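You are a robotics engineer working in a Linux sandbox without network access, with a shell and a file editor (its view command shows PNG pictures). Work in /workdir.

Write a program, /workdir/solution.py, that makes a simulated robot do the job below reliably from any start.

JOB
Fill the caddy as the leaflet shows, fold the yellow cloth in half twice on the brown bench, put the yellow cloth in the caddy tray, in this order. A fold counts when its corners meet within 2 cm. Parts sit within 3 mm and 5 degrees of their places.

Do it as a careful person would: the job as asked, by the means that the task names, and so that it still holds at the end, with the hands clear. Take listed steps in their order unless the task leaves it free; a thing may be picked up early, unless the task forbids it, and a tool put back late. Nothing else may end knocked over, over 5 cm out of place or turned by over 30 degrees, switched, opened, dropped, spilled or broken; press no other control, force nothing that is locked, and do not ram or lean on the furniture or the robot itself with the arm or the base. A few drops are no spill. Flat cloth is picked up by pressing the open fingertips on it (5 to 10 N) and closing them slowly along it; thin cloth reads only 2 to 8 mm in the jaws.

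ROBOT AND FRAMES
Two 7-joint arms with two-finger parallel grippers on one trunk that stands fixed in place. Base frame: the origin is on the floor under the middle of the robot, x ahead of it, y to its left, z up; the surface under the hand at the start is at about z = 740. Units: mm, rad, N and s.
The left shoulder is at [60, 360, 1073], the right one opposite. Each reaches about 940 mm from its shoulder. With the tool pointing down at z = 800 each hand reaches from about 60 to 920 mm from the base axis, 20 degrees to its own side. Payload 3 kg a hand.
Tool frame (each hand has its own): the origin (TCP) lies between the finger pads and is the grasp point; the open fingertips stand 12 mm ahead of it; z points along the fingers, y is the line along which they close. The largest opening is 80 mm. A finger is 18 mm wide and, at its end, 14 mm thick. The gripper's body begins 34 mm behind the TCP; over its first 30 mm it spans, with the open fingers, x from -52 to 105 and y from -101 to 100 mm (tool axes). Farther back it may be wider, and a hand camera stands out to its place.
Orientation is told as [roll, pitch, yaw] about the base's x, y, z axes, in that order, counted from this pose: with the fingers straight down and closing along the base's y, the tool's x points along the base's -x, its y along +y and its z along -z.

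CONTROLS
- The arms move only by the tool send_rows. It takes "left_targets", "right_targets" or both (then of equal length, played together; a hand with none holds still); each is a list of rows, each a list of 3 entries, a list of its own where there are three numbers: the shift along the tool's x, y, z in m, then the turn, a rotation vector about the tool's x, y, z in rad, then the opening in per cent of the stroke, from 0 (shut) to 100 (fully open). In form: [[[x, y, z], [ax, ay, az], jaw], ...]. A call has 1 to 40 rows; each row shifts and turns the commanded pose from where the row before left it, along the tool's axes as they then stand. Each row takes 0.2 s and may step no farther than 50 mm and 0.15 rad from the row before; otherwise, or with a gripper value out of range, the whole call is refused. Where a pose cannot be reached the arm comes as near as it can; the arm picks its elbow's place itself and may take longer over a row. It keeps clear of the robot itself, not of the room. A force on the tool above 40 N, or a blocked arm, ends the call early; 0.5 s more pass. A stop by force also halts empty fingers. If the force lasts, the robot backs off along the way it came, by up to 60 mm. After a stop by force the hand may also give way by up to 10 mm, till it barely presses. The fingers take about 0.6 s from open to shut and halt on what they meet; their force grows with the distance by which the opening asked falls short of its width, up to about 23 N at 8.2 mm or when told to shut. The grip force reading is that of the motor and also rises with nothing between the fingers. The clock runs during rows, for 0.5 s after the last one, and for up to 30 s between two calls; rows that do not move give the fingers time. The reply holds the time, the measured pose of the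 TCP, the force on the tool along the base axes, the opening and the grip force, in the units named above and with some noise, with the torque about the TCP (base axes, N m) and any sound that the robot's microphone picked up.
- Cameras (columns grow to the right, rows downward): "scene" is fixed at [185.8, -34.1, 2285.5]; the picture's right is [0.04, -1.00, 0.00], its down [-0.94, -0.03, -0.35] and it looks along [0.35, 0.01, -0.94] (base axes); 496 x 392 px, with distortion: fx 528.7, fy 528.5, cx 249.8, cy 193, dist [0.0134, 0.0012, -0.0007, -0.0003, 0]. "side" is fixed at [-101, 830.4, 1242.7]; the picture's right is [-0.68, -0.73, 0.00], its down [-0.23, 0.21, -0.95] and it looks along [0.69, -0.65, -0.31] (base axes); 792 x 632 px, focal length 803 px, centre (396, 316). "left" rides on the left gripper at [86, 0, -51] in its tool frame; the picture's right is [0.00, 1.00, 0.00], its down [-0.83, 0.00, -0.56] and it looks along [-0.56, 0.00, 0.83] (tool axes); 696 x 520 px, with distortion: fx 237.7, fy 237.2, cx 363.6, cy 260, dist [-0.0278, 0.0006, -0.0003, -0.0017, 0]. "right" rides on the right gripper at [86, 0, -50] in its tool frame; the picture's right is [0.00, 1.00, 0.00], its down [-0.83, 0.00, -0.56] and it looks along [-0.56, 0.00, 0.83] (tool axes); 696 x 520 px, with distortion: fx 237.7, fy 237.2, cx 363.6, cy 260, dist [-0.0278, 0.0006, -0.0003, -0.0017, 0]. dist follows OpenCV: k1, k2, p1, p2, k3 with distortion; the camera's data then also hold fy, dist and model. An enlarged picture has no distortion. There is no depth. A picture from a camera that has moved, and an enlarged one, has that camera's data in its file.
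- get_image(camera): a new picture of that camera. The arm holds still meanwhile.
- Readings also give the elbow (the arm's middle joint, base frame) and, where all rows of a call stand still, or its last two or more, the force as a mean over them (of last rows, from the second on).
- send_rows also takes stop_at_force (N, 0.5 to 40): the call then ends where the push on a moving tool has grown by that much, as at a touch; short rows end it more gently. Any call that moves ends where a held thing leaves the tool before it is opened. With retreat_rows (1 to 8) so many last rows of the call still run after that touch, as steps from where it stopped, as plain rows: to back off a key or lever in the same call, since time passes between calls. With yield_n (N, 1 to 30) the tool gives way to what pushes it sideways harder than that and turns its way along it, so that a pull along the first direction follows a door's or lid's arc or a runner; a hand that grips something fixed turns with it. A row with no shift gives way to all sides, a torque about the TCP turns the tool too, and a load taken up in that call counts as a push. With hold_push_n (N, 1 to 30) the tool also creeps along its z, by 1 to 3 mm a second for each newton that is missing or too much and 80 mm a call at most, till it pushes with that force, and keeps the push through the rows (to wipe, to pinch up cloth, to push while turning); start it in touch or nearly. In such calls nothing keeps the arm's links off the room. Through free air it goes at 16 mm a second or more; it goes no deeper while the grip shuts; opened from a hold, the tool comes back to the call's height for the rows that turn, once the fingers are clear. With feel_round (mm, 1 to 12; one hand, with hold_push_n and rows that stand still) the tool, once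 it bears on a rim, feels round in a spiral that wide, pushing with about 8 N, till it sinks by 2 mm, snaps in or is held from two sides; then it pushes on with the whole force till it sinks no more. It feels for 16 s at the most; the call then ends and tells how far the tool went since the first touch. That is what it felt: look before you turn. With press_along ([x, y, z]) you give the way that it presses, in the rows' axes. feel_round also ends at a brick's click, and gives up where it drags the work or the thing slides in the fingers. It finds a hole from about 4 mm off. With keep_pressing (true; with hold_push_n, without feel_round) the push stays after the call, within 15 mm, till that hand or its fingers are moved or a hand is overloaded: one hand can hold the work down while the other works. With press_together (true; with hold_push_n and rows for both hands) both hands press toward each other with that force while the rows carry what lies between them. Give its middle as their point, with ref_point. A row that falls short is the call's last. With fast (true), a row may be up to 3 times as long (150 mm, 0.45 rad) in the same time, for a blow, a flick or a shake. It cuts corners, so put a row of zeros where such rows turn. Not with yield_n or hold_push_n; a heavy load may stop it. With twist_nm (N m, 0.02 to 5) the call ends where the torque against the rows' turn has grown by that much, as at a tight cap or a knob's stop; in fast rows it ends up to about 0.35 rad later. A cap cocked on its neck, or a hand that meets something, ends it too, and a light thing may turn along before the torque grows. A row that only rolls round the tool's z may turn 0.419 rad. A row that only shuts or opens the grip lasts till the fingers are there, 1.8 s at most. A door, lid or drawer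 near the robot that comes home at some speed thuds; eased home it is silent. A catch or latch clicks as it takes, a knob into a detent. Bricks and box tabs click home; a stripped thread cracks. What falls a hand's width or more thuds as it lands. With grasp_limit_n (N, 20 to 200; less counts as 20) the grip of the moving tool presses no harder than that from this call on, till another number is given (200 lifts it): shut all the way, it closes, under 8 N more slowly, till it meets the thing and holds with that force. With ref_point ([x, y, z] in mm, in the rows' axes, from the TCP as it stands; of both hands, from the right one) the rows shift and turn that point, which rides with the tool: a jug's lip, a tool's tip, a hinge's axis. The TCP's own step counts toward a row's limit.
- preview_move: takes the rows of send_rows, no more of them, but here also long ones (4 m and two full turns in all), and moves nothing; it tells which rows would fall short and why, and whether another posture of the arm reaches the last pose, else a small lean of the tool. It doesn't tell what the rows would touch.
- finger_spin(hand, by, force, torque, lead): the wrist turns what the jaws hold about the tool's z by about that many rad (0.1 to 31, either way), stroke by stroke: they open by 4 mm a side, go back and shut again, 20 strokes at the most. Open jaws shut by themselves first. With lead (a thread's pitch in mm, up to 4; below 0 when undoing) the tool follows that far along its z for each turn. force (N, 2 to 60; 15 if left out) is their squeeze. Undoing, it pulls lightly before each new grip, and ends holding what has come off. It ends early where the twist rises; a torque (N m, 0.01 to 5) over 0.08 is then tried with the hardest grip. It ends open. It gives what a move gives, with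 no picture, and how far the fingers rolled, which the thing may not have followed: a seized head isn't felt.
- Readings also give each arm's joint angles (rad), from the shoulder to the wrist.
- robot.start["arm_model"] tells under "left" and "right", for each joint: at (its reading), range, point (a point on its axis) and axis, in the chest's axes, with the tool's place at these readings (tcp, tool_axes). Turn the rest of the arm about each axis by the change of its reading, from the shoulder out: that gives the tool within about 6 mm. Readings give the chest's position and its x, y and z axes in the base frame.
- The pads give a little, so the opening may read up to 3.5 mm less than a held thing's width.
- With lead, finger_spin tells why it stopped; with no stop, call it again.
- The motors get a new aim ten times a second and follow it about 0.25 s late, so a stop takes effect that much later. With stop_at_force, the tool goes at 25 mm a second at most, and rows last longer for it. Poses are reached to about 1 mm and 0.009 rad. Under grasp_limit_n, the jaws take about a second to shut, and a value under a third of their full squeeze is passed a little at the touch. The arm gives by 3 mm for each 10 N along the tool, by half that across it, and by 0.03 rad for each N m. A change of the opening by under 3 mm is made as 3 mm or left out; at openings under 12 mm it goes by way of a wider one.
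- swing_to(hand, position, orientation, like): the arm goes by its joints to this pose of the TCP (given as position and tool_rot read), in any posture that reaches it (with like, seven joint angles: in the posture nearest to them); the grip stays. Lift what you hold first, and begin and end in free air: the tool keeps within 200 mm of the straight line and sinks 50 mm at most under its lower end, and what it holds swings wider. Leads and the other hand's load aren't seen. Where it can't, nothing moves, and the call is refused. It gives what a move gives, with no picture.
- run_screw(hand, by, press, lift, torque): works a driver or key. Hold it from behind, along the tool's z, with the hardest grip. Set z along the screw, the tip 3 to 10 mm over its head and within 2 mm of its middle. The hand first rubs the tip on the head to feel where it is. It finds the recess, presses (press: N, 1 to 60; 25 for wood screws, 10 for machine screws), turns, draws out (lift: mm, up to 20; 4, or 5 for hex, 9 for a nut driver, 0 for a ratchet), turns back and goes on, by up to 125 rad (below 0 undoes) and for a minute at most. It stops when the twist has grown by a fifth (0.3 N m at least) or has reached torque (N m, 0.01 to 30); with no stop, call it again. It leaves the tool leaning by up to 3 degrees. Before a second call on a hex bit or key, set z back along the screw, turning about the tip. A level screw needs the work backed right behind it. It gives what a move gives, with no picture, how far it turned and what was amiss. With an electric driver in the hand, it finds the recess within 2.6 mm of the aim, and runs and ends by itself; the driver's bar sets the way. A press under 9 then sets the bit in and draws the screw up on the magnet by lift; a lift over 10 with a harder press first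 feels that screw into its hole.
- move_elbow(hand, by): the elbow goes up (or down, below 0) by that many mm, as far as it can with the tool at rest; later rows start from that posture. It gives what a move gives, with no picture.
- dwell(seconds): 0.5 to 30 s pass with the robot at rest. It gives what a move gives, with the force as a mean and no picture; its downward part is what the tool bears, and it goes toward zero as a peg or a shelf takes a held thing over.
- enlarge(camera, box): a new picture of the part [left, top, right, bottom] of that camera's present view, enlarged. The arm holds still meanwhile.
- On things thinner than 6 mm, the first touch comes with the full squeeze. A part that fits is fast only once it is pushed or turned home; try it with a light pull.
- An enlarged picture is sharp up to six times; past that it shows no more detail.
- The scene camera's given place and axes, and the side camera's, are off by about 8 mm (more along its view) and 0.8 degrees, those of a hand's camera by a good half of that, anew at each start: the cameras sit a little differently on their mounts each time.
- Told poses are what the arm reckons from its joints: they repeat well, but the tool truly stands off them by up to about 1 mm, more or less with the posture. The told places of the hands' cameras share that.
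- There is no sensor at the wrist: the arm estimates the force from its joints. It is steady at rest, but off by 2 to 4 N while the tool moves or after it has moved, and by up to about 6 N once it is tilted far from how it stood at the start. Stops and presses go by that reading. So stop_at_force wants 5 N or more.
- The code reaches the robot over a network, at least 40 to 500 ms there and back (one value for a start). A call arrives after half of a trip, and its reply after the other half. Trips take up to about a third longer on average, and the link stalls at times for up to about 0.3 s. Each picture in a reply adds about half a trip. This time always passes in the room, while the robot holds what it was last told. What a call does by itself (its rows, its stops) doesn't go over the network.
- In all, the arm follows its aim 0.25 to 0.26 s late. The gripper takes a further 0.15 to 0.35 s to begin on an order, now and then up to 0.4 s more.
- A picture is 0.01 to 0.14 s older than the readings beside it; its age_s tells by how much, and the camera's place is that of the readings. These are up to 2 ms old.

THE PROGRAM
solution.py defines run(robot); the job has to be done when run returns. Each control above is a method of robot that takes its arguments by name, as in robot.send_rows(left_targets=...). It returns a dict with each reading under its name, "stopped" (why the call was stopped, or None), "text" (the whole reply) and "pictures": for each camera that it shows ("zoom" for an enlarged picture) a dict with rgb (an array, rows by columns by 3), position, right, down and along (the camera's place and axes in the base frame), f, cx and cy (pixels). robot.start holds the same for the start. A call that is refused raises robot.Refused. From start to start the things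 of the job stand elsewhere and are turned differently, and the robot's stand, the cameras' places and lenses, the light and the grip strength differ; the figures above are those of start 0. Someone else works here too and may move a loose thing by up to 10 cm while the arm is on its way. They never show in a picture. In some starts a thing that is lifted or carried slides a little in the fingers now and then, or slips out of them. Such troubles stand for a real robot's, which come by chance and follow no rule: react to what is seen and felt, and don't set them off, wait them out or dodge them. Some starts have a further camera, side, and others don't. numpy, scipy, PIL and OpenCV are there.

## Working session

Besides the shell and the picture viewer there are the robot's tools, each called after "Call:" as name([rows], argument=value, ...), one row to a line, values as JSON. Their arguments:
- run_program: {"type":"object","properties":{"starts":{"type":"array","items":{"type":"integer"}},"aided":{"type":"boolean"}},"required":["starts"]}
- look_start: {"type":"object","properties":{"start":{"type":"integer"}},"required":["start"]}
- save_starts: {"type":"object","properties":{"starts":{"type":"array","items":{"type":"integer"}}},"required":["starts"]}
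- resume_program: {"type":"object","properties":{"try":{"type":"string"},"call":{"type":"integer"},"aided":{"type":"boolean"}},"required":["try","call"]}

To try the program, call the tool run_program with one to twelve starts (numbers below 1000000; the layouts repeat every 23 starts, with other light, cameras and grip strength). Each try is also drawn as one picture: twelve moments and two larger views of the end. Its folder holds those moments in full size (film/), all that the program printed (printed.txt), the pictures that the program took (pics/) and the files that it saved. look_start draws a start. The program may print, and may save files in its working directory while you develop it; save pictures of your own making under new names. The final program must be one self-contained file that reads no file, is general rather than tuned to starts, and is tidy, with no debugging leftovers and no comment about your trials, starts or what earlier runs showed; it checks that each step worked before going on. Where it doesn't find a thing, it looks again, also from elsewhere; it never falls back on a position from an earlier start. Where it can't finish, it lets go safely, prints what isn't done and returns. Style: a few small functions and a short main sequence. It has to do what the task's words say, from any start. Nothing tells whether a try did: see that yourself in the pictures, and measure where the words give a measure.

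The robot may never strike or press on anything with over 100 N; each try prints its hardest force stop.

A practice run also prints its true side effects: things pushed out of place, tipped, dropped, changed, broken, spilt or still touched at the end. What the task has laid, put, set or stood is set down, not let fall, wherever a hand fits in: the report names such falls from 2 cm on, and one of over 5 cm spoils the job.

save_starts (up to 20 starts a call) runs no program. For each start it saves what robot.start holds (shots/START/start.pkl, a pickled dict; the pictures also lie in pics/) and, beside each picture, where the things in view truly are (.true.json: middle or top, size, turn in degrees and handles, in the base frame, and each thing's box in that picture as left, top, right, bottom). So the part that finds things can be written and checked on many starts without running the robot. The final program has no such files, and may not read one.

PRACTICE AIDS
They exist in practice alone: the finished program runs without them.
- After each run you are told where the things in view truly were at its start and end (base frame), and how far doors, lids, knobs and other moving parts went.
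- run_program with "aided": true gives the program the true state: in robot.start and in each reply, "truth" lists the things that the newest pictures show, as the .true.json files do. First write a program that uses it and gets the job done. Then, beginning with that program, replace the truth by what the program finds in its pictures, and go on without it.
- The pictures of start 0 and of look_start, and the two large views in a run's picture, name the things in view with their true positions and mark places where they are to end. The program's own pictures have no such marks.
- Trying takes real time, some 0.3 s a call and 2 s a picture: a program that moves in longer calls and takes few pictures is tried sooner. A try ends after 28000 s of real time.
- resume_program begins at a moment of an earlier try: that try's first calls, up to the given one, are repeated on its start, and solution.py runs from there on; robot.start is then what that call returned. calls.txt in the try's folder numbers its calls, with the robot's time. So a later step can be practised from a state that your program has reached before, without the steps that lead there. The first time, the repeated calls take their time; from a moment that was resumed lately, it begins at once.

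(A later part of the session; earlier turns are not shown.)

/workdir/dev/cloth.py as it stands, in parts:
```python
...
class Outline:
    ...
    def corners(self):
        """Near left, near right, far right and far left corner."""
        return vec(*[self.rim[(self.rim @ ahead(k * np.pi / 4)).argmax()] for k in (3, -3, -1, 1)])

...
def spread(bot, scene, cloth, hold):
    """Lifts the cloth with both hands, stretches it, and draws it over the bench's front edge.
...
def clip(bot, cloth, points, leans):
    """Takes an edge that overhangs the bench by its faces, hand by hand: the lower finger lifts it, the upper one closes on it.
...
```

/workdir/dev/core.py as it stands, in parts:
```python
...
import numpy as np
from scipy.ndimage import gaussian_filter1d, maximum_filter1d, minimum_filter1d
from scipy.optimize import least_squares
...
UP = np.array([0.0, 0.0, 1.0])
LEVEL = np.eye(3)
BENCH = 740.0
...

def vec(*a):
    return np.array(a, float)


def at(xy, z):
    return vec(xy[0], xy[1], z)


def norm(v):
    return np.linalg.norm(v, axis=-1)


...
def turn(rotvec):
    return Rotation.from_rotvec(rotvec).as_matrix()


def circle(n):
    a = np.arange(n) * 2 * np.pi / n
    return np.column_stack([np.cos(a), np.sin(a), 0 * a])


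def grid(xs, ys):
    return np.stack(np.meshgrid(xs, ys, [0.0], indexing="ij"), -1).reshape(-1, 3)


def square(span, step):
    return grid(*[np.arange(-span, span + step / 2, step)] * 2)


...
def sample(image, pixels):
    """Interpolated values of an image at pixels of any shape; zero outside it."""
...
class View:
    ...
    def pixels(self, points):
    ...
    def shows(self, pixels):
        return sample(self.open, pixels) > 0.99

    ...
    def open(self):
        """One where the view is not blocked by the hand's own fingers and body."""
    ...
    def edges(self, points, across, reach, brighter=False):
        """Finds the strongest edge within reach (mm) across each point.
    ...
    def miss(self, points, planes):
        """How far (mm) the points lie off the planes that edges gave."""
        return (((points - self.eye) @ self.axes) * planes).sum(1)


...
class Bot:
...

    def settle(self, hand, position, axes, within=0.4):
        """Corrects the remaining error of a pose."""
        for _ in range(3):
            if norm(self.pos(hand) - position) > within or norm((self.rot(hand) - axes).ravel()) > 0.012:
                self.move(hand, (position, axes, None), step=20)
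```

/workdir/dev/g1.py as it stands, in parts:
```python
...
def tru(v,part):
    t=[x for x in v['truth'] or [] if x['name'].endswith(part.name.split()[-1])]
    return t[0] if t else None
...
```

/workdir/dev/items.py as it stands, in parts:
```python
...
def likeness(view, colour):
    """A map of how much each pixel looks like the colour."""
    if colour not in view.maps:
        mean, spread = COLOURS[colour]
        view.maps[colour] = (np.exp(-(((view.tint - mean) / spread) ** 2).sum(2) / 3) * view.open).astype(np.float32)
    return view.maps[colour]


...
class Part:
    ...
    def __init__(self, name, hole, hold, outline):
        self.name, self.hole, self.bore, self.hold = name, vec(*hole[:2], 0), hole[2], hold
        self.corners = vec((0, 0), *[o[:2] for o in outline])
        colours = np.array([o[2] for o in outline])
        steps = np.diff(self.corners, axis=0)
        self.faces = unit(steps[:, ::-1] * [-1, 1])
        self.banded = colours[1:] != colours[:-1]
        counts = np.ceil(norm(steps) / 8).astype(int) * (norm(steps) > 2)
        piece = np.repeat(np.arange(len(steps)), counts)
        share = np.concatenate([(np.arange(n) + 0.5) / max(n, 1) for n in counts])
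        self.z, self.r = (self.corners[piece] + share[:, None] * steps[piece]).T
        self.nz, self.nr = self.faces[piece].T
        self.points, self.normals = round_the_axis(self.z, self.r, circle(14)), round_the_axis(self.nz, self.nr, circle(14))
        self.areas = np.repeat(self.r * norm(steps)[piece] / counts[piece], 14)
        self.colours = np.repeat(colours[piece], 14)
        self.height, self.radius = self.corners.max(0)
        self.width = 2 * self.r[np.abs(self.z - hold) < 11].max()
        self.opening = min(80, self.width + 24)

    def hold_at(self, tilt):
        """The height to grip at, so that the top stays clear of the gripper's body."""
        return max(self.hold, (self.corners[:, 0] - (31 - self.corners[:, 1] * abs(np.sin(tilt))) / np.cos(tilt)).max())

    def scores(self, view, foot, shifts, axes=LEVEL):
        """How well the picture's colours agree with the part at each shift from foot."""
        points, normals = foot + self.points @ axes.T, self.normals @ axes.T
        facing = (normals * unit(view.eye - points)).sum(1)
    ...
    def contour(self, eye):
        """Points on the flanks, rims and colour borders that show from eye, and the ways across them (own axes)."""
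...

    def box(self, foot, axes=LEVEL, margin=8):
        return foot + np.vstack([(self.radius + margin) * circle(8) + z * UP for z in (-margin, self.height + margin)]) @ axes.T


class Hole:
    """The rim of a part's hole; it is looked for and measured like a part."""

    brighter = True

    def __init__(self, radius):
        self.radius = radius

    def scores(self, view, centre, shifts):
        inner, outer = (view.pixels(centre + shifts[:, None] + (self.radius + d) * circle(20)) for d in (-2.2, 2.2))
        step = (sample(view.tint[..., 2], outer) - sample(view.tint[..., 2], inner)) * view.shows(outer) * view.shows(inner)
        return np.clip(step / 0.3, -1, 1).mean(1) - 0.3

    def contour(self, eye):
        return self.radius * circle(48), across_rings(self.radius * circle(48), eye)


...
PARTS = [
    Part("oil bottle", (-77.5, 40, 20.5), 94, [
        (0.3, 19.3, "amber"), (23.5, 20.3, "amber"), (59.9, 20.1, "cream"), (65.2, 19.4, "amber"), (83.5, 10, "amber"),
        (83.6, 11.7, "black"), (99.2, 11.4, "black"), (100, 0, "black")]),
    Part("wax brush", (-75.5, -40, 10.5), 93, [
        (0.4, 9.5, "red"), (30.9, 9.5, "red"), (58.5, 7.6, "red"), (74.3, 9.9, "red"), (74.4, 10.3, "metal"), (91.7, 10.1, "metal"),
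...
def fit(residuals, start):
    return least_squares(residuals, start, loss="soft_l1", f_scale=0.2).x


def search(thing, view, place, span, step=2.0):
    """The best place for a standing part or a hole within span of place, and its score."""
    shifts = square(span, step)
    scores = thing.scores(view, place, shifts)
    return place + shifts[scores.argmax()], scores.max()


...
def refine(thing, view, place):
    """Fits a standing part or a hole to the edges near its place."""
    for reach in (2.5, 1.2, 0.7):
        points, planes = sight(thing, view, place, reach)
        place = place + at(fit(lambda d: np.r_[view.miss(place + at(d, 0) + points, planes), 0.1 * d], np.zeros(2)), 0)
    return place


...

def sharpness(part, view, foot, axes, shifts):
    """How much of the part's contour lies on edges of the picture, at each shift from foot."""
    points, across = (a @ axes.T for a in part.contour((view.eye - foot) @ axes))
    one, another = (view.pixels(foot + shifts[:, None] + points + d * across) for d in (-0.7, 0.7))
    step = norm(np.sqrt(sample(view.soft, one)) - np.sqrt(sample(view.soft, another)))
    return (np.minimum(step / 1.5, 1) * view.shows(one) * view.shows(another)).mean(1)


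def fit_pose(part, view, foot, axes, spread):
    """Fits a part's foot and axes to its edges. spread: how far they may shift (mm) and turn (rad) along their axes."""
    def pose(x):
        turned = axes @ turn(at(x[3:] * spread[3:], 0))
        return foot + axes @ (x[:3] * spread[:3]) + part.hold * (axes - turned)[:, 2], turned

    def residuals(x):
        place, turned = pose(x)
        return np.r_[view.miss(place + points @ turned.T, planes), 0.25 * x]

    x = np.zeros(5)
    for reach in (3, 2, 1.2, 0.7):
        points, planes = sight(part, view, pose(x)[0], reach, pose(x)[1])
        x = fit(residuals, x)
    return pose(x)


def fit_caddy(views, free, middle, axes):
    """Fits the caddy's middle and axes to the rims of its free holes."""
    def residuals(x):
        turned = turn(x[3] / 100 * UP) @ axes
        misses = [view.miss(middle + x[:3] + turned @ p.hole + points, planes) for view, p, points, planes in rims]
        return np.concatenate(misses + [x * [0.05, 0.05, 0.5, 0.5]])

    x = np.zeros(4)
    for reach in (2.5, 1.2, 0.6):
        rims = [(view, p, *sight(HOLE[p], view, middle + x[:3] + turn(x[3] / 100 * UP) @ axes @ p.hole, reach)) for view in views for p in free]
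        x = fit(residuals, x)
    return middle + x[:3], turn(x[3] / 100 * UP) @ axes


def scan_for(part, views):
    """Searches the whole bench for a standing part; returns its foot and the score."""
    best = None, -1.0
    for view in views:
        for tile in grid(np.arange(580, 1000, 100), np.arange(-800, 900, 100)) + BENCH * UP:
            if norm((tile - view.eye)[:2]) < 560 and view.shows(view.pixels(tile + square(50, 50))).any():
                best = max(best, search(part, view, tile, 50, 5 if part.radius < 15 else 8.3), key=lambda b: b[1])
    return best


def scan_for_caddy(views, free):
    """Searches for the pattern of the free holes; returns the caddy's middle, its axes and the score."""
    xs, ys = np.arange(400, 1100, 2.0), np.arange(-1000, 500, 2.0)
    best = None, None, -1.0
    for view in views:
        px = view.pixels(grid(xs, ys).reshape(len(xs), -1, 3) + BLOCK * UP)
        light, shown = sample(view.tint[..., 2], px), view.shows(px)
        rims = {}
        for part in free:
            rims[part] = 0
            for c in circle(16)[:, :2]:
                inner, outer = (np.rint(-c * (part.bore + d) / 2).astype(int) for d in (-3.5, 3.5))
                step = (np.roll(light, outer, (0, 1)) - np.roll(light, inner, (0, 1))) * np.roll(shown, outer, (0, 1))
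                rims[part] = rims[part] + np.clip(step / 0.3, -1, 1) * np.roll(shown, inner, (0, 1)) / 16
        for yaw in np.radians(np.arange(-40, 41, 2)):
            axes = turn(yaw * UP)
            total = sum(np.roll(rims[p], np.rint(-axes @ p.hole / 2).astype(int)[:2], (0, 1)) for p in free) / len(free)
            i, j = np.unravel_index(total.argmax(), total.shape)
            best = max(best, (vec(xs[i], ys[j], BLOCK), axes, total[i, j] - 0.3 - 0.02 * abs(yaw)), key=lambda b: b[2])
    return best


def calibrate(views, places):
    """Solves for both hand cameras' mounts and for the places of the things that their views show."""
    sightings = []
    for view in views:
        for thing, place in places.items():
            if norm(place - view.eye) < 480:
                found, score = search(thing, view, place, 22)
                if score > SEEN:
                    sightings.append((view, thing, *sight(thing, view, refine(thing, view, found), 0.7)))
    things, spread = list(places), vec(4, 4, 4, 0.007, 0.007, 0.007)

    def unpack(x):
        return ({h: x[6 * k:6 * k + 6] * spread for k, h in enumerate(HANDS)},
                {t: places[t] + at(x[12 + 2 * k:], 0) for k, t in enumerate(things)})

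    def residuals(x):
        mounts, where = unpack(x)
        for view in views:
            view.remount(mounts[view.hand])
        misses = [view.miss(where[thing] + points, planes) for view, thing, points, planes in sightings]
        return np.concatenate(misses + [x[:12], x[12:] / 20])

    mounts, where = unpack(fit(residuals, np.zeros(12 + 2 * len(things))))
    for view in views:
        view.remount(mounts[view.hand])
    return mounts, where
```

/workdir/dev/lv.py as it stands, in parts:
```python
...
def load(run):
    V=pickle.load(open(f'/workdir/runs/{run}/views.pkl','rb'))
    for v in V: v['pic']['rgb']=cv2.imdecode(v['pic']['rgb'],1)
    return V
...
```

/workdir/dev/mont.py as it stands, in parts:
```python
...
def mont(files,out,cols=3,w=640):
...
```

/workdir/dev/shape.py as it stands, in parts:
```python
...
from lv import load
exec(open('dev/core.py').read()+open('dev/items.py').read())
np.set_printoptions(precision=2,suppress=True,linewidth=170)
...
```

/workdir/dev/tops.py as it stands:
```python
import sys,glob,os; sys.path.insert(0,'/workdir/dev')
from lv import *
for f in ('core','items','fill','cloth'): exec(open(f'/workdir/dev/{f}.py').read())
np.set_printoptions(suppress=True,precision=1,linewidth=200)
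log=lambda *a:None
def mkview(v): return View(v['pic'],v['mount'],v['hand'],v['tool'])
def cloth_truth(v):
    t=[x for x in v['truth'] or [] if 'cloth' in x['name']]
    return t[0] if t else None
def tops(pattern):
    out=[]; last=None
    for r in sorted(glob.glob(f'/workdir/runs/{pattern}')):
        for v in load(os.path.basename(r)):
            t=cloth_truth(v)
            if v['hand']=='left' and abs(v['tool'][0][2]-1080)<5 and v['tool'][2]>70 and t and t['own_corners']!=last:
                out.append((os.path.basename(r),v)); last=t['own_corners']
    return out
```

View /workdir/dev/m.png

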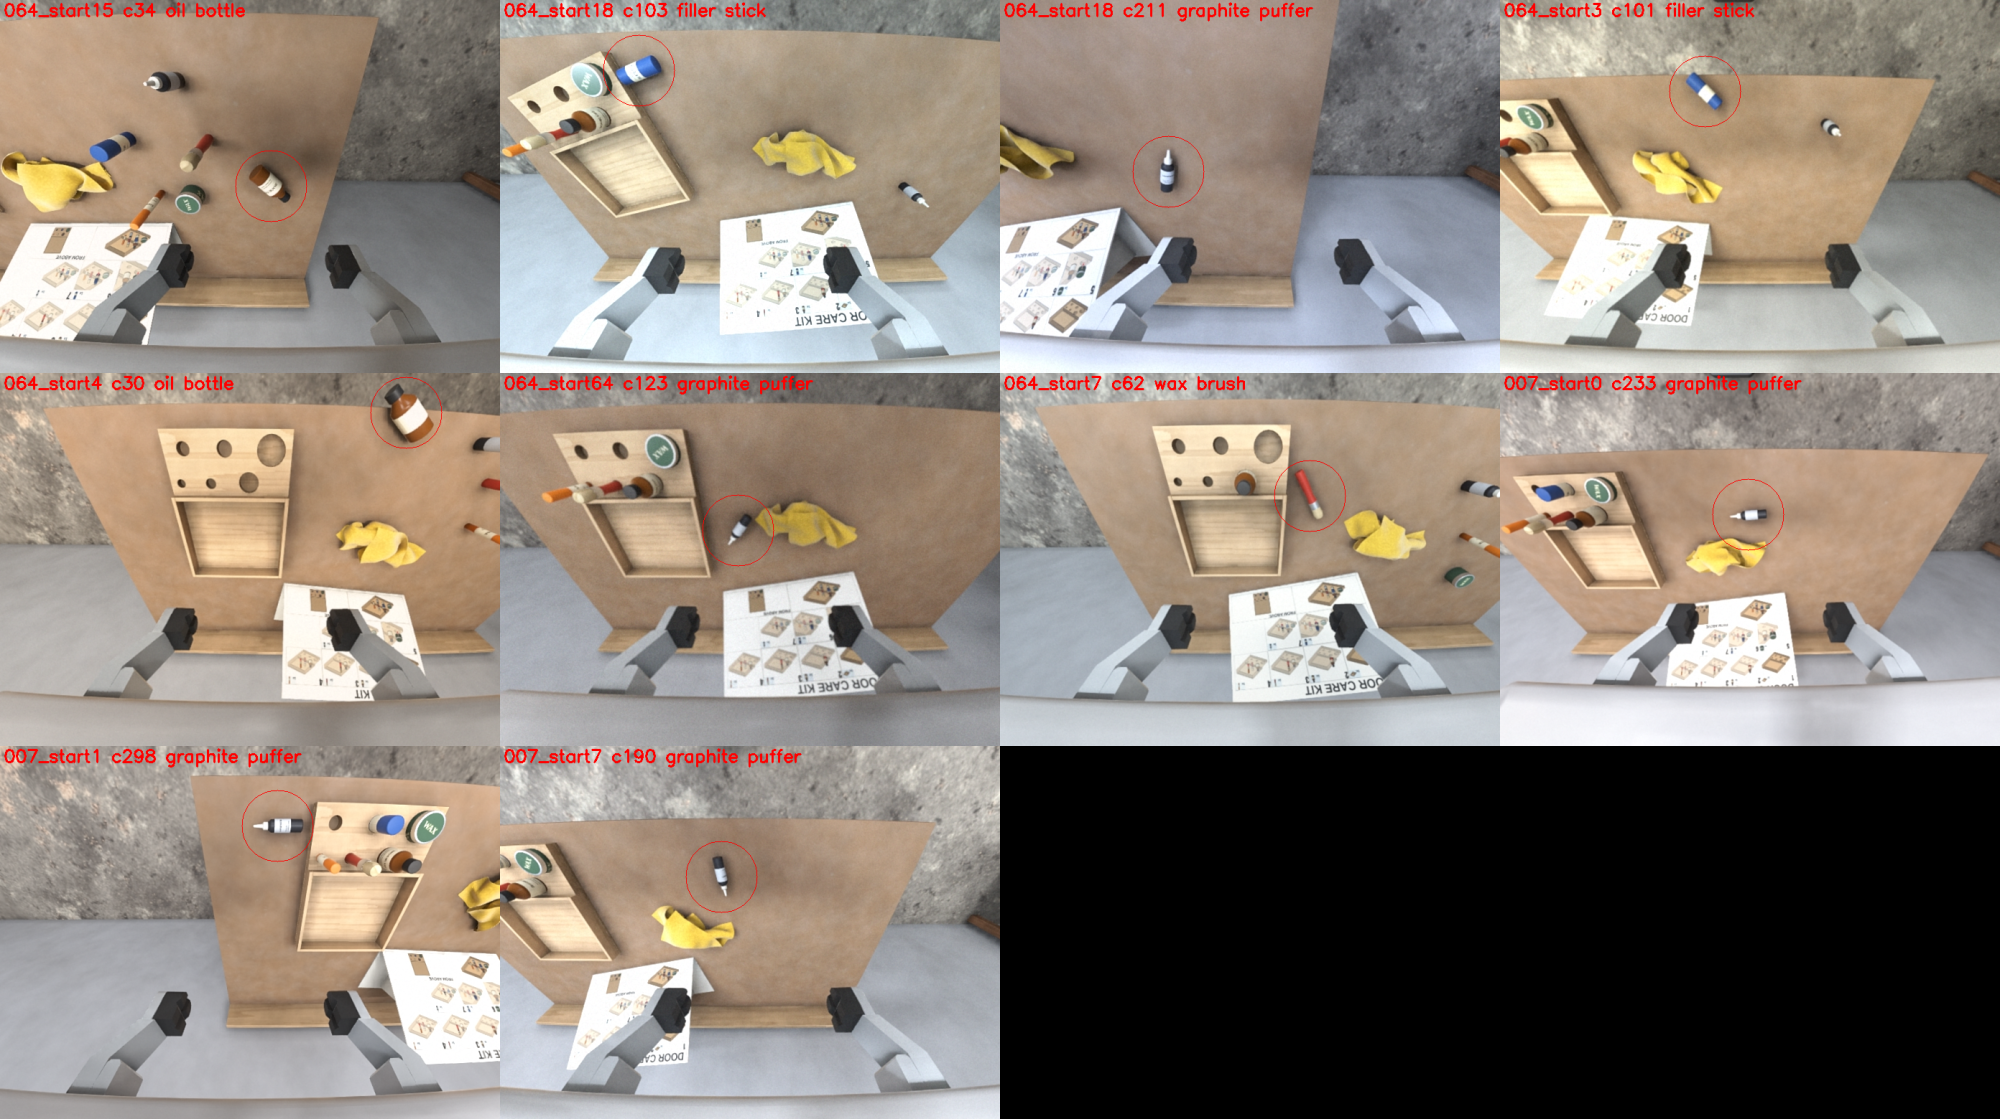

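```bash
cd /workdir; cp dev/items.py dev/items_064.py; cp dev/fill.py dev/fill_064.py; cp dev/core.py dev/core_064.py
python - <<'EOF'
import re
s=open('dev/items.py').read()

s=s.replace('''        self.height, self.radius = self.corners.max(0)
        self.width = 2 * self.r[np.abs(self.z - hold) < 11].max()
        self.opening = min(80, self.width + 24)
''','''        self.height, self.radius = self.corners.max(0)
        self.colour = max(set(colours) - {"cream", "metal"}, key=lambda c: self.areas[self.colours == c].sum())

    def width(self, height):
        """How thick the part is for fingers at this height."""
        return 2 * np.interp(height + np.arange(-10, 11), *self.corners.T).max()

    def grips(self):
        """The heights at which the part is thick and even enough for the fingers."""
        return [h for h in np.arange(self.hold % 8 + 16, self.height - 4, 8) if np.interp(h, *self.corners.T) > max(7, self.width(h) / 2 - 1)]
''')
s=s.replace('''    def box(self, foot, axes=LEVEL, margin=8):''','''    def balls(self, foot, axes):
        """Balls (x, y, z, radius) that fill the part."""
        return np.column_stack([foot + self.z[:, None] * axes[:, 2], self.r])

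    def box(self, foot, axes=LEVEL, margin=8):''')
s=s.replace('''    brighter = True

    def __init__(self, radius):''','''    brighter, hold = True, 0.0

    def __init__(self, radius):''')
s=s.replace("    def scores(self, view, centre, shifts):","    def scores(self, view, centre, shifts, axes=LEVEL):")
a=s.index('def search(thing'); b=s.index('def sharpness')
s=s[:a]+'''def search(thing, view, place, span, step=2.0, axes=LEVEL):
    """The best place for a part or a hole within span of place, and its score."""
    shifts = square(span, step)
    scores = thing.scores(view, place, shifts, axes)
    return place + shifts[scores.argmax()], scores.max()


def sight(thing, view, place, reach, axes=LEVEL):
    """The thing's own edge points that the view shows, and the planes in which it shows them."""
    points, across = thing.contour((view.eye - place) @ axes)
    found, planes = view.edges(place + points @ axes.T, across @ axes.T, reach, thing.brighter)
    return points[found], planes


'''+s[b:]
a=s.index('def fit_pose'); b=s.index('def fit_caddy')
s=s[:a]+'''def fit_pose(thing, views, place, axes=LEVEL, spread=vec(2.5, 2.5, 0, 0, 0)):
    """Fits a thing's place and axes to its edges. spread: how far they may shift (mm) and turn (rad) along its axes."""
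    def pose(x):
        turned = axes @ turn(at(x[3:] * spread[3:], 0))
        return place + axes @ (x[:3] * spread[:3]) + thing.hold * (axes - turned)[:, 2], turned

    def residuals(x):
        moved, turned = pose(x)
        return np.concatenate([view.miss(moved + points @ turned.T, planes) for view, points, planes in seen] + [0.25 * x])

    x = np.zeros(5)
    for reach in (2.6, 1.8, 1.2, 0.7):
        seen = [(view, *sight(thing, view, pose(x)[0], reach, pose(x)[1])) for view in views]
        x = fit(residuals, x)
    return pose(x)


'''+s[b:]
s=s.replace("sight(thing, view, refine(thing, view, found), 0.7)","sight(thing, view, fit_pose(thing, [view], found)[0], 0.7)")
a=s.index('def scan_for(part'); b=s.index('def scan_for_caddy')
s=s[:a]+'''def leaning(heading, lean):
    """The axes of a part whose top leans toward the heading; at a right angle it lies."""
    return turn(heading * UP) @ turn([0, lean, 0])


def say_in(view, points):
    """How much a view counts at these points: the nearer, the more."""
    return view.shows(view.pixels(points)) * np.minimum(350 / norm(points - view.eye), 1) ** 3


def agreement(part, views, foot, axes, shifts):
    """The part's scores at each shift from foot, as a mean over the views that show the place best."""
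    says = vec(*[say_in(view, part.box(foot, axes, 0)).mean() for view in views])
    best = [k for k in np.argsort(-says)[:4] if says[k] > 0.06]
    return sum((says[k] * part.scores(views[k], foot, shifts, axes) for k in best), 0 * shifts[:, 0]) / (says[best].sum() + 0.15)


def likely_places(part, views):
    """Places on or over the bench at which the views agree on the part's main colour."""
    xs, ys = np.arange(500, 1020, 6.0), np.arange(-1030, 850, 6.0)
    points = grid(xs, ys).reshape(len(xs), -1, 3) + (BENCH + vec(12, 26, 40, 54))[:, None, None, None] * UP
    says = [say_in(view, points) for view in views]
    alike = sum(say * sample(likeness(view, part.colour), view.pixels(points)) for say, view in zip(says, views)) / (sum(says) + 0.15)
    alike = gaussian_filter(alike, (0, 1, 1))
    peaks = (alike == maximum_filter(alike, (7, 9, 9))) & (alike > 0.1)
    return points[peaks][np.argsort(-alike[peaks])[:6]]


def pose_near(part, views, place, lean, level):
    """(score, foot, axes) for the part where it takes in place, at about this lean; with a level, its middle rests at that height."""
    def best_of(middles, heading, lean):
        axes = leaning(heading, lean)
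        middles = middles if level is None else np.unique(middles * [1, 1, 0] + level * UP, axis=0)
        scores = agreement(part, views, middles.mean(0) - part.height / 2 * axes[:, 2], axes, middles - middles.mean(0))
        return scores.max(), middles[scores.argmax()], heading, lean

    cube, along = vec(*product((0, -1, 1), repeat=3)), np.linspace(-0.4, 0.4, 9)[:, None, None] * part.height
    tried = [best_of((place + along * leaning(heading, lean)[:, 2] + 6 * cube[::2]).reshape(-1, 3), heading, lean)
             for heading in np.radians(np.arange(0, 360, 24 if lean else 360))]
    for size in (8, 6, 4, 3, 2, 1):
        score, middle, heading, lean = max(tried, key=first)
        turns = np.unique(cube[:, :2] * [lean != 0, level is None], axis=0) * size / 45
        tried = [best_of(middle + size * cube, heading + a, lean + b) for a, b in turns]
    axes = leaning(heading, lean) if lean else LEVEL
    return score, middle - part.height / 2 * axes[:, 2], axes


def scan_for(part, views, fallen):
    """Searches the bench for a part, also for one that may have fallen. Returns (score, foot, axes)."""
    places = likely_places(part, views)
    found = [pose_near(part, views, place, 0, BENCH + part.height / 2) for place in places]
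    if fallen:
        found += [pose_near(part, views, place, np.pi / 2, BENCH + part.radius) for place in places]
        aloft = [pose_near(part, views, place, lean, None) for place in places[:3] for lean in (0.4, 1.2)]
        found += [(0.9 * score, foot, axes) for score, foot, axes in aloft]
    return max(found, key=first, default=(0.0, None, LEVEL))


'''+s[b:]
open('dev/items.py','w').write(s)

c=open('dev/core.py').read()
c=c.replace("from scipy.ndimage import gaussian_filter1d, maximum_filter1d, minimum_filter1d","from scipy.ndimage import gaussian_filter, gaussian_filter1d, maximum_filter, maximum_filter1d, minimum_filter1d")
c=c.replace('''def vec(*a):''','''def first(items):
    return items[0]


def vec(*a):''')
a=c.index('    def settle(')
c=c[:a].rstrip()+"\n"
open('dev/core.py','w').write(c)
EOF
grep -n "self.first" dev/core.py | head; cat > dev/g8.py <<'EOF'
# offline: multi-view search on the surveys of a run
from g1 import *
import time
def surveys(run):
    V=load(run); out=[]; cur=[]
    for v in V:
        p=v['tool'][0]; key=(round(p[0]),round(p[2]))
        if 'dist' in v['pic'] and any(abs(p[0]-x)<4 and abs(p[2]-z)<4 for x,z in ((670,1100),(600,1130),(680,1020),(720,1000))):
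            if abs(p[0]-670)<4 and v['hand']=='left' and cur: out.append(cur); cur=[]
            cur.append(v)
    if cur: out.append(cur)
    return out
def truth_of(vs,p):
    ts=[tru(v,p) for v in vs if tru(v,p)]
    return ts[-1] if ts else None
if __name__=='__main__':
    ims=[]
    for r in sorted(glob.glob('/workdir/runs/'+sys.argv[1])):
        run=os.path.basename(r); done=set()
        for vs in surveys(run)[1:]:
            views=[mkview(v) for v in vs]
            for p in PARTS:
                t=truth_of(vs,p)
                if not t or (p,tuple(t['centre'])) in done or t['centre'][2]<700 or abs(t['foot_top_z'][0]-748)<2: continue
                done.add((p,tuple(t['centre'])))
                t0=time.time(); sc,foot,axes=scan_for(p,views[:4],True); mid=foot+p.height/2*axes[:,2]
                print(run,vs[0]['call'],len(vs),p.name.ljust(16),'tilt',t['tilt'],'est',round(np.degrees(np.arccos(axes[2,2]))),'score %.2f'%sc,'err',mid-t['centre'],'%.1fs'%(time.time()-t0))
                if t['tilt']>20:
                    V=max(views,key=lambda v:say_in(v,mid[None])[0]); im=cv2.resize(V.rgb[...,::-1],None,fx=4,fy=4,interpolation=cv2.INTER_CUBIC)
                    pts,_=p.contour((V.eye-foot)@axes)
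                    for q in V.pixels(foot+pts@axes.T): cv2.circle(im,tuple((q*4+1.5).astype(int)),1,(0,255,0),-1)
                    c=(V.pixels(vec(*t['centre']))*4).astype(int); im=cv2.copyMakeBorder(im,200,200,200,200,0); ims.append(im[c[1]:c[1]+400,c[0]:c[0]+400])
    if ims: mont(ims,'/workdir/dev/m.png',4,400)
EOF
cd dev; python g8.py '064*'
```

```text
213:        self.first = {}
216:            self.first[h] = View(picture), self.pos(h), self.rot(h)
245:        view, position, axes = self.first[hand]
064_start15 28 8 oil bottle       tilt 90 est 90 score 0.36 err [-1.2  0.7  0.3] 2.0s
064_start15 28 8 wax brush        tilt 0 est 0 score 0.48 err [0.  1.  0.6] 0.6s
064_start15 28 8 touch-up pen     tilt 0 est 0 score 0.44 err [-2.   0.  -0.2] 1.5s
064_start15 28 8 wax tin          tilt 0 est 0 score 0.53 err [1.  2.  0.5] 1.4s
064_start15 28 8 filler stick     tilt 0 est 17 score 0.63 err [5.9 4.3 1.8] 0.4s
064_start15 28 8 graphite puffer  tilt 0 est 90 score 0.15 err [ -97.  -123.5  -35.7] 1.2s
064_start18 102 4 filler stick     tilt 89 est 15 score 0.52 err [-14.  32.  -5.] 0.7s
064_start18 102 4 graphite puffer  tilt 0 est 95 score 0.14 err [-88.  372.4  11.5] 1.5s
064_start18 202 8 graphite puffer  tilt 90 est 93 score 0.12 err [-85.  359.4  49.5] 1.4s
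064_start2 79 4 touch-up pen     tilt 90 est 41 score 0.37 err [ 64.   27.4 -42.1] 1.8s
064_start2 79 4 wax tin          tilt 0 est 0 score 0.58 err [2.  0.  0.5] 1.6s
064_start2 79 4 filler stick     tilt 0 est 0 score 0.64 err [ 1.   1.  -0.4] 0.5s
064_start2 79 4 graphite puffer  tilt 0 est 0 score 0.53 err [2. 1. 0.] 1.5s
064_start3 98 4 filler stick     tilt 89 est 28 score 0.39 err [-28.1 -28.9 -21.5] 0.9s
064_start3 98 4 graphite puffer  tilt 0 est 90 score 0.15 err [ 52.2 238.  -35.7] 1.2s
064_start4 29 8 oil bottle       tilt 90 est 88 score 0.22 err [1.  0.2 1.1] 2.1s
064_start4 29 8 wax brush        tilt 0 est 0 score 0.38 err [ 0.  -1.   0.6] 0.8s
064_start4 29 8 touch-up pen     tilt 0 est 31 score 0.35 err [-177.2 -237.7  -59.1] 1.8s
064_start4 29 8 wax tin          tilt 0 est 0 score 0.44 err [-2.   0.   0.5] 1.1s
064_start4 29 8 filler stick     tilt 0 est 20 score 0.61 err [ 8.8  4.9 -0.4] 0.4s
064_start4 29 8 graphite puffer  tilt 0 est 90 score 0.14 err [  0.8 488.4 -35.7] 1.3s
064_start59 96 4 wax tin          tilt 0 est 0 score 0.30 err [-2.   1.   0.5] 1.4s
064_start59 96 4 filler stick     tilt 0 est 47 score 0.60 err [11.2 22.5 11.4] 0.4s
064_start59 96 4 graphite puffer  tilt 0 est 0 score 0.56 err [-1.  4.  0.] 1.6s
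064_start64 99 8 graphite puffer  tilt 0 est 88 score 0.13 err [-190.9  383.4    9.1] 1.6s
064_start64 122 9 graphite puffer  tilt 90 est 95 score 0.14 err [-55.  858.4  51.5] 1.5s
064_start7 61 4 wax brush        tilt 89 est 90 score 0.47 err [-0.8 -0.2  0.4] 0.7s
064_start7 61 4 touch-up pen     tilt 0 est 0 score 0.44 err [ 0.  -1.  -0.2] 1.8s
064_start7 61 4 wax tin          tilt 0 est 0 score 0.49 err [1.  0.  0.5] 1.4s
064_start7 61 4 filler stick     tilt 0 est 0 score 0.68 err [ 1.   1.  -0.4] 0.4s
064_start7 61 4 graphite puffer  tilt 0 est 0 score 0.60 err [ 0. -2.  0.] 1.3s
064_start7 136 4 touch-up pen     tilt 0 est 0 score 0.56 err [ 1.   0.  -0.2] 1.9s
064_start7 172 4 wax tin          tilt 0 est 0 score 0.49 err [2.  1.  0.5] 1.5s
```

```bash
cd /workdir/dev; cat > g9.py <<'EOF'
from g8 import *
ims=[]
for run,k,pi in (('064_start15',1,5),('064_start18',2,5),('064_start64',2,5),('064_start2',1,2),('064_start3',1,4)):
    vs=surveys(run)[k]; views=[mkview(v) for v in vs][:4]; part=PARTS[pi]; t=truth_of(vs,part)
    xs, ys = np.arange(500, 1020, 6.0), np.arange(-1030, 850, 6.0)
    points = grid(xs, ys).reshape(len(xs), -1, 3) + (BENCH + vec(12, 26, 40, 54))[:, None, None, None] * UP
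    says = [say_in(view, points) for view in views]
    alike = sum(say * sample(likeness(view, part.colour), view.pixels(points)) for say, view in zip(says, views)) / (sum(says) + 0.15)
    alike = gaussian_filter(alike, (0, 1, 1))
    im=cv2.resize((np.clip(alike.max(0)*1.5,0,1)*255).astype(np.uint8),None,fx=3,fy=3); im=cv2.cvtColor(im,cv2.COLOR_GRAY2BGR)
    for p in likely_places(part,views): cv2.circle(im,(int((p[1]+1030)/2),int((p[0]-500)/2)),8,(0,255,0),1)
    p=t['centre']; cv2.circle(im,(int((p[1]+1030)/2),int((p[0]-500)/2)),22,(0,0,255),1); ims.append(im)
    print(run,part.colour,t['centre'],[round(say_in(v,vec(*p)[None])[0],2) for v in views])
mont(ims,'m.png',2,940)
EOF
python g9.py
```

```text
064_start15 black [603.0, 421.0, 788.0] [np.float64(0.88), np.float64(0.0), np.float64(0.35), np.float64(0.0)]
064_start18 black [854.0, 17.0, 788.0] [np.float64(0.23), np.float64(0.19), np.float64(0.29), np.float64(0.25)]
064_start64 black [771.0, -461.0, 752.0] [np.float64(0.0), np.float64(0.48), np.float64(0.09), np.float64(0.24)]
064_start2 orange [780.0, 157.0, 748.0] [np.float64(0.37), np.float64(0.12), np.float64(0.36), np.float64(0.18)]
064_start3 blue [552.0, 9.0, 754.0] [np.float64(0.27), np.float64(0.23), np.float64(0.49), np.float64(0.39)]
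```

View /workdir/dev/m.png

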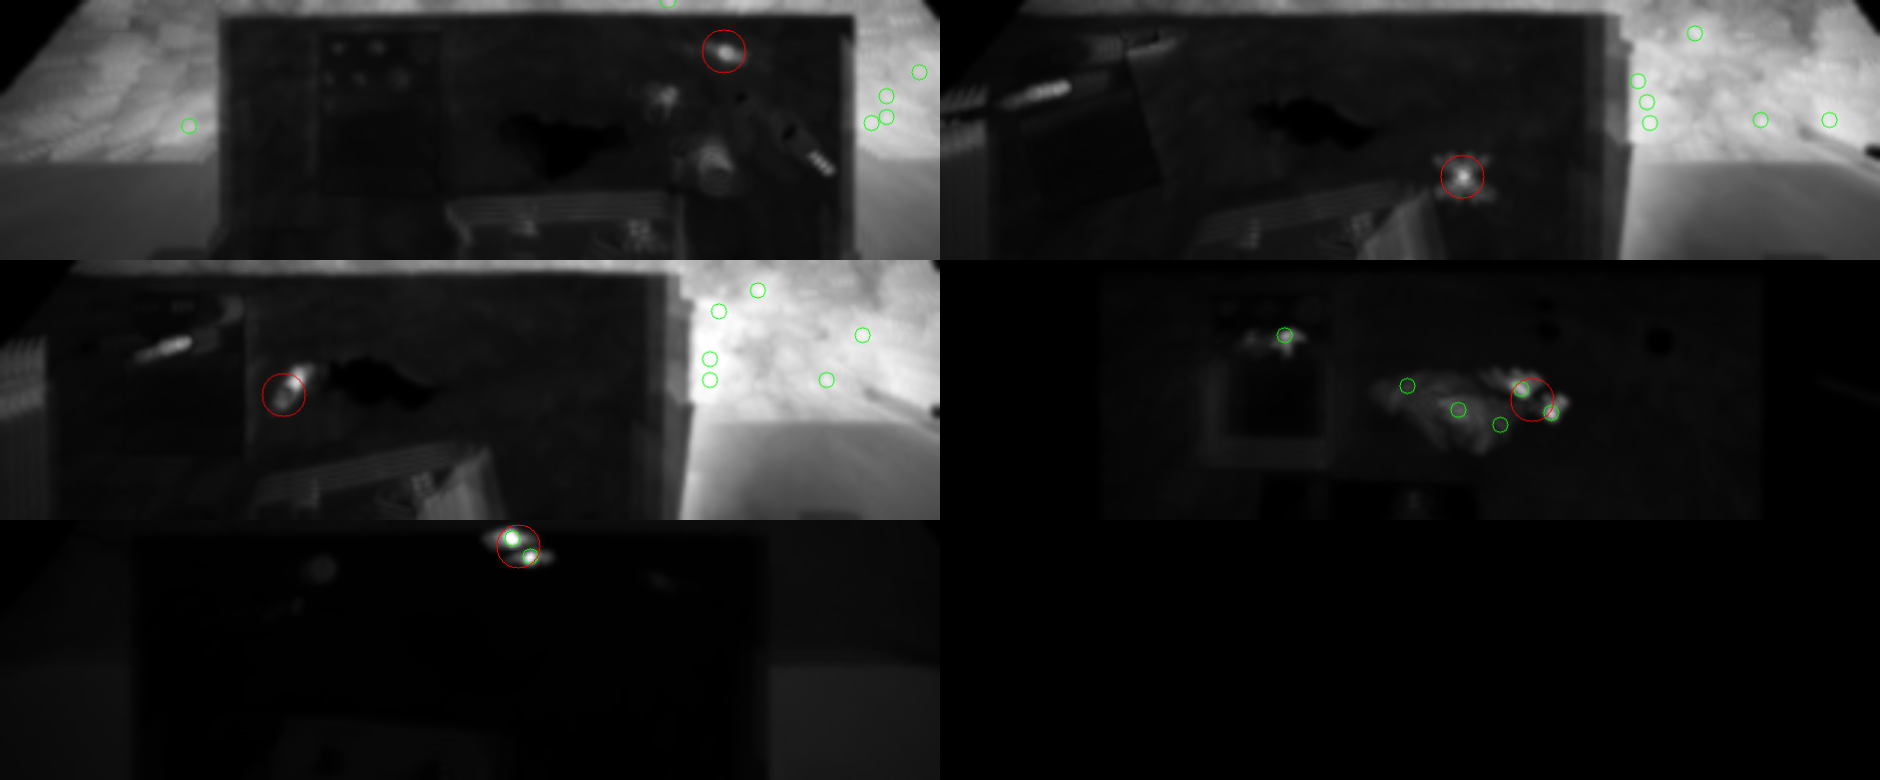

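```bash
cd /workdir; python - <<'EOF'
s=open('dev/items.py').read()
s=s.replace("    alike = gaussian_filter(alike, (0, 1, 1))\n    peaks = (alike == maximum_filter(alike, (7, 9, 9))) & (alike > 0.1)",
"    alike = gaussian_filter(alike, (0, 1, 1)) - 1.3 * gaussian_filter(alike, (0, 7, 7))\n    peaks = (alike == maximum_filter(alike, (7, 9, 9))) & (alike > 0.04)")
s=s.replace("        scores = agreement(part, views, middles.mean(0) - part.height / 2 * axes[:, 2], axes, middles - middles.mean(0))\n",
"        middles[:, 2] = np.maximum(middles[:, 2], BENCH + (part.height / 2 * abs(np.cos(lean)) + part.radius * abs(np.sin(lean)) - 4))\n        scores = agreement(part, views, middles.mean(0) - part.height / 2 * axes[:, 2], axes, middles - middles.mean(0))\n")
open('dev/items.py','w').write(s)
EOF
cd dev; cat > g10.py <<'EOF'
from g8 import *
def sharp(part,views,foot,axes,spread):
    says = vec(*[say_in(view, part.box(foot, axes, 0)).mean() for view in views])
    best = [k for k in np.argsort(-says)[:3] if says[k] > 0.06]
    if not best: return 0,foot,axes
    foot,axes=fit_pose(part,[views[k] for k in best],foot,axes,spread)
    return sum(says[k]*sharpness(part,views[k],foot,axes,np.zeros((1,3)))[0] for k in best)/says[best].sum(),foot,axes
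for r in sorted(glob.glob('/workdir/runs/'+sys.argv[1])):
    run=os.path.basename(r); done=set()
    for vs in surveys(run)[1:]:
        views=[mkview(v) for v in vs][:int(sys.argv[2])]
        for p in PARTS:
            t=truth_of(vs,p)
            if not t or (p,tuple(t['centre'])) in done or t['centre'][2]<700 or abs(t['foot_top_z'][0]-748)<2: continue
            done.add((p,tuple(t['centre'])))
            places=likely_places(p,views); c=[]
            for kind,lean,level in (('S',0,BENCH+p.height/2),('L',np.pi/2,BENCH+p.radius),('F',0.4,None),('F',1.2,None)):
                for place in places[:6 if level else 3]:
                    sc,foot,axes=pose_near(p,views,place,lean,level)
                    sh,foot,axes=sharp(p,views,foot,axes,vec(2.5,2.5,0.8,0,0) if kind=='S' else vec(2.5,2.5,2.5,.03,.03))
                    ok=norm(foot+p.height/2*axes[:,2]-t['centre'])<6 and abs(np.degrees(np.arccos(axes[2,2]))-t['tilt'])<10
                    c.append((sc*sh,kind,sc,sh,ok))
            f=lambda cs:' '.join('%s %.2f*%.2f=%.2f'%(x[1],x[2],x[3],x[0]) for x in sorted(cs,reverse=True)[:1]) or '-'
            print(run[4:].ljust(8),p.name.split()[-1].ljust(7),str(t['tilt']).ljust(2),'TRUE',f([x for x in c if x[4] and x[1]!='F']),'| false',f([x for x in c if not x[4] and x[1]!='F']),'|',f([x for x in c if not x[4] and x[1]=='F']))
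EOF
python g10.py '064*' 4
```

```text
start15  bottle  90 TRUE L 0.36*0.87=0.31 | false S 0.15*0.32=0.05 | F 0.25*0.52=0.13
start15  brush   0  TRUE S 0.48*0.68=0.33 | false L 0.21*0.25=0.05 | F 0.22*0.19=0.04
start15  pen     0  TRUE S 0.44*0.79=0.35 | false L 0.15*0.50=0.07 | F 0.30*0.60=0.18
start15  tin     0  TRUE S 0.53*0.80=0.42 | false L 0.30*0.43=0.13 | F 0.34*0.40=0.14
start15  stick   0  TRUE S 0.57*0.90=0.51 | false L 0.20*0.30=0.06 | F 0.40*0.32=0.13
start15  puffer  0  TRUE S 0.55*0.88=0.49 | false L 0.22*0.34=0.07 | F 0.51*0.64=0.33
start18  stick   89 TRUE - | false L 0.35*0.77=0.27 | F 0.53*0.85=0.45
start18  puffer  0  TRUE S 0.51*0.87=0.44 | false L 0.16*0.56=0.09 | F 0.22*0.76=0.16
start18  puffer  90 TRUE L 0.41*0.94=0.39 | false L 0.16*0.55=0.09 | F 0.23*0.73=0.17
start2   pen     90 TRUE L 0.26*0.76=0.20 | false L 0.21*0.60=0.12 | F 0.29*0.43=0.13
start2   tin     0  TRUE S 0.58*0.94=0.54 | false L 0.39*0.45=0.18 | F 0.41*0.41=0.17
start2   stick   0  TRUE S 0.64*0.88=0.56 | false L 0.15*0.34=0.05 | F 0.47*0.38=0.18
start2   puffer  0  TRUE S 0.53*0.89=0.47 | false S 0.18*0.43=0.08 | F 0.22*0.35=0.08
start3   stick   89 TRUE L 0.38*0.88=0.33 | false S 0.31*0.40=0.13 | F 0.30*0.56=0.17
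start3   puffer  0  TRUE S 0.52*0.84=0.44 | false S 0.17*0.51=0.09 | F 0.29*0.55=0.16
start4   bottle  90 TRUE L 0.21*0.90=0.19 | false L 0.13*0.36=0.05 | F 0.17*0.38=0.07
start4   brush   0  TRUE S 0.38*0.60=0.23 | false L 0.13*0.22=0.03 | F 0.25*0.30=0.08
start4   pen     0  TRUE - | false S 0.13*0.38=0.05 | F 0.27*0.29=0.08
start4   tin     0  TRUE S 0.44*0.78=0.35 | false L 0.32*0.45=0.15 | F 0.31*0.40=0.12
start4   stick   0  TRUE S 0.44*0.72=0.32 | false L 0.17*0.30=0.05 | F 0.39*0.37=0.15
start4   puffer  0  TRUE S 0.46*0.82=0.38 | false L 0.17*0.38=0.06 | F 0.25*0.34=0.08
start59  tin     0  TRUE S 0.30*0.88=0.26 | false L 0.24*0.61=0.14 | F 0.27*0.60=0.16
start59  stick   0  TRUE S 0.52*0.91=0.48 | false L 0.24*0.37=0.09 | F 0.67*0.55=0.37
start59  puffer  0  TRUE S 0.56*0.88=0.49 | false L 0.28*0.55=0.16 | F 0.26*0.19=0.05
start64  puffer  0  TRUE S 0.47*0.81=0.38 | false S 0.20*0.50=0.10 | F 0.26*0.48=0.12
start64  puffer  90 TRUE L 0.38*0.80=0.30 | false S 0.20*0.53=0.10 | F 0.26*0.52=0.14
start7   brush   89 TRUE L 0.47*0.61=0.29 | false S 0.09*0.24=0.02 | F 0.25*0.30=0.07
start7   pen     0  TRUE S 0.44*0.76=0.34 | false S 0.26*0.24=0.06 | F 0.38*0.42=0.16
start7   tin     0  TRUE S 0.49*0.69=0.34 | false L 0.22*0.44=0.10 | F 0.28*0.33=0.09
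start7   stick   0  TRUE S 0.68*0.88=0.59 | false L 0.15*0.25=0.04 | F 0.46*0.68=0.31
start7   puffer  0  TRUE S 0.60*0.87=0.52 | false S 0.16*0.56=0.09 | F 0.32*0.61=0.20
start7   pen     0  TRUE S 0.56*0.72=0.40 | false S 0.25*0.28=0.07 | F 0.37*0.43=0.16
start7   tin     0  TRUE S 0.49*0.67=0.32 | false L 0.25*0.42=0.10 | F 0.33*0.36=0.12
```

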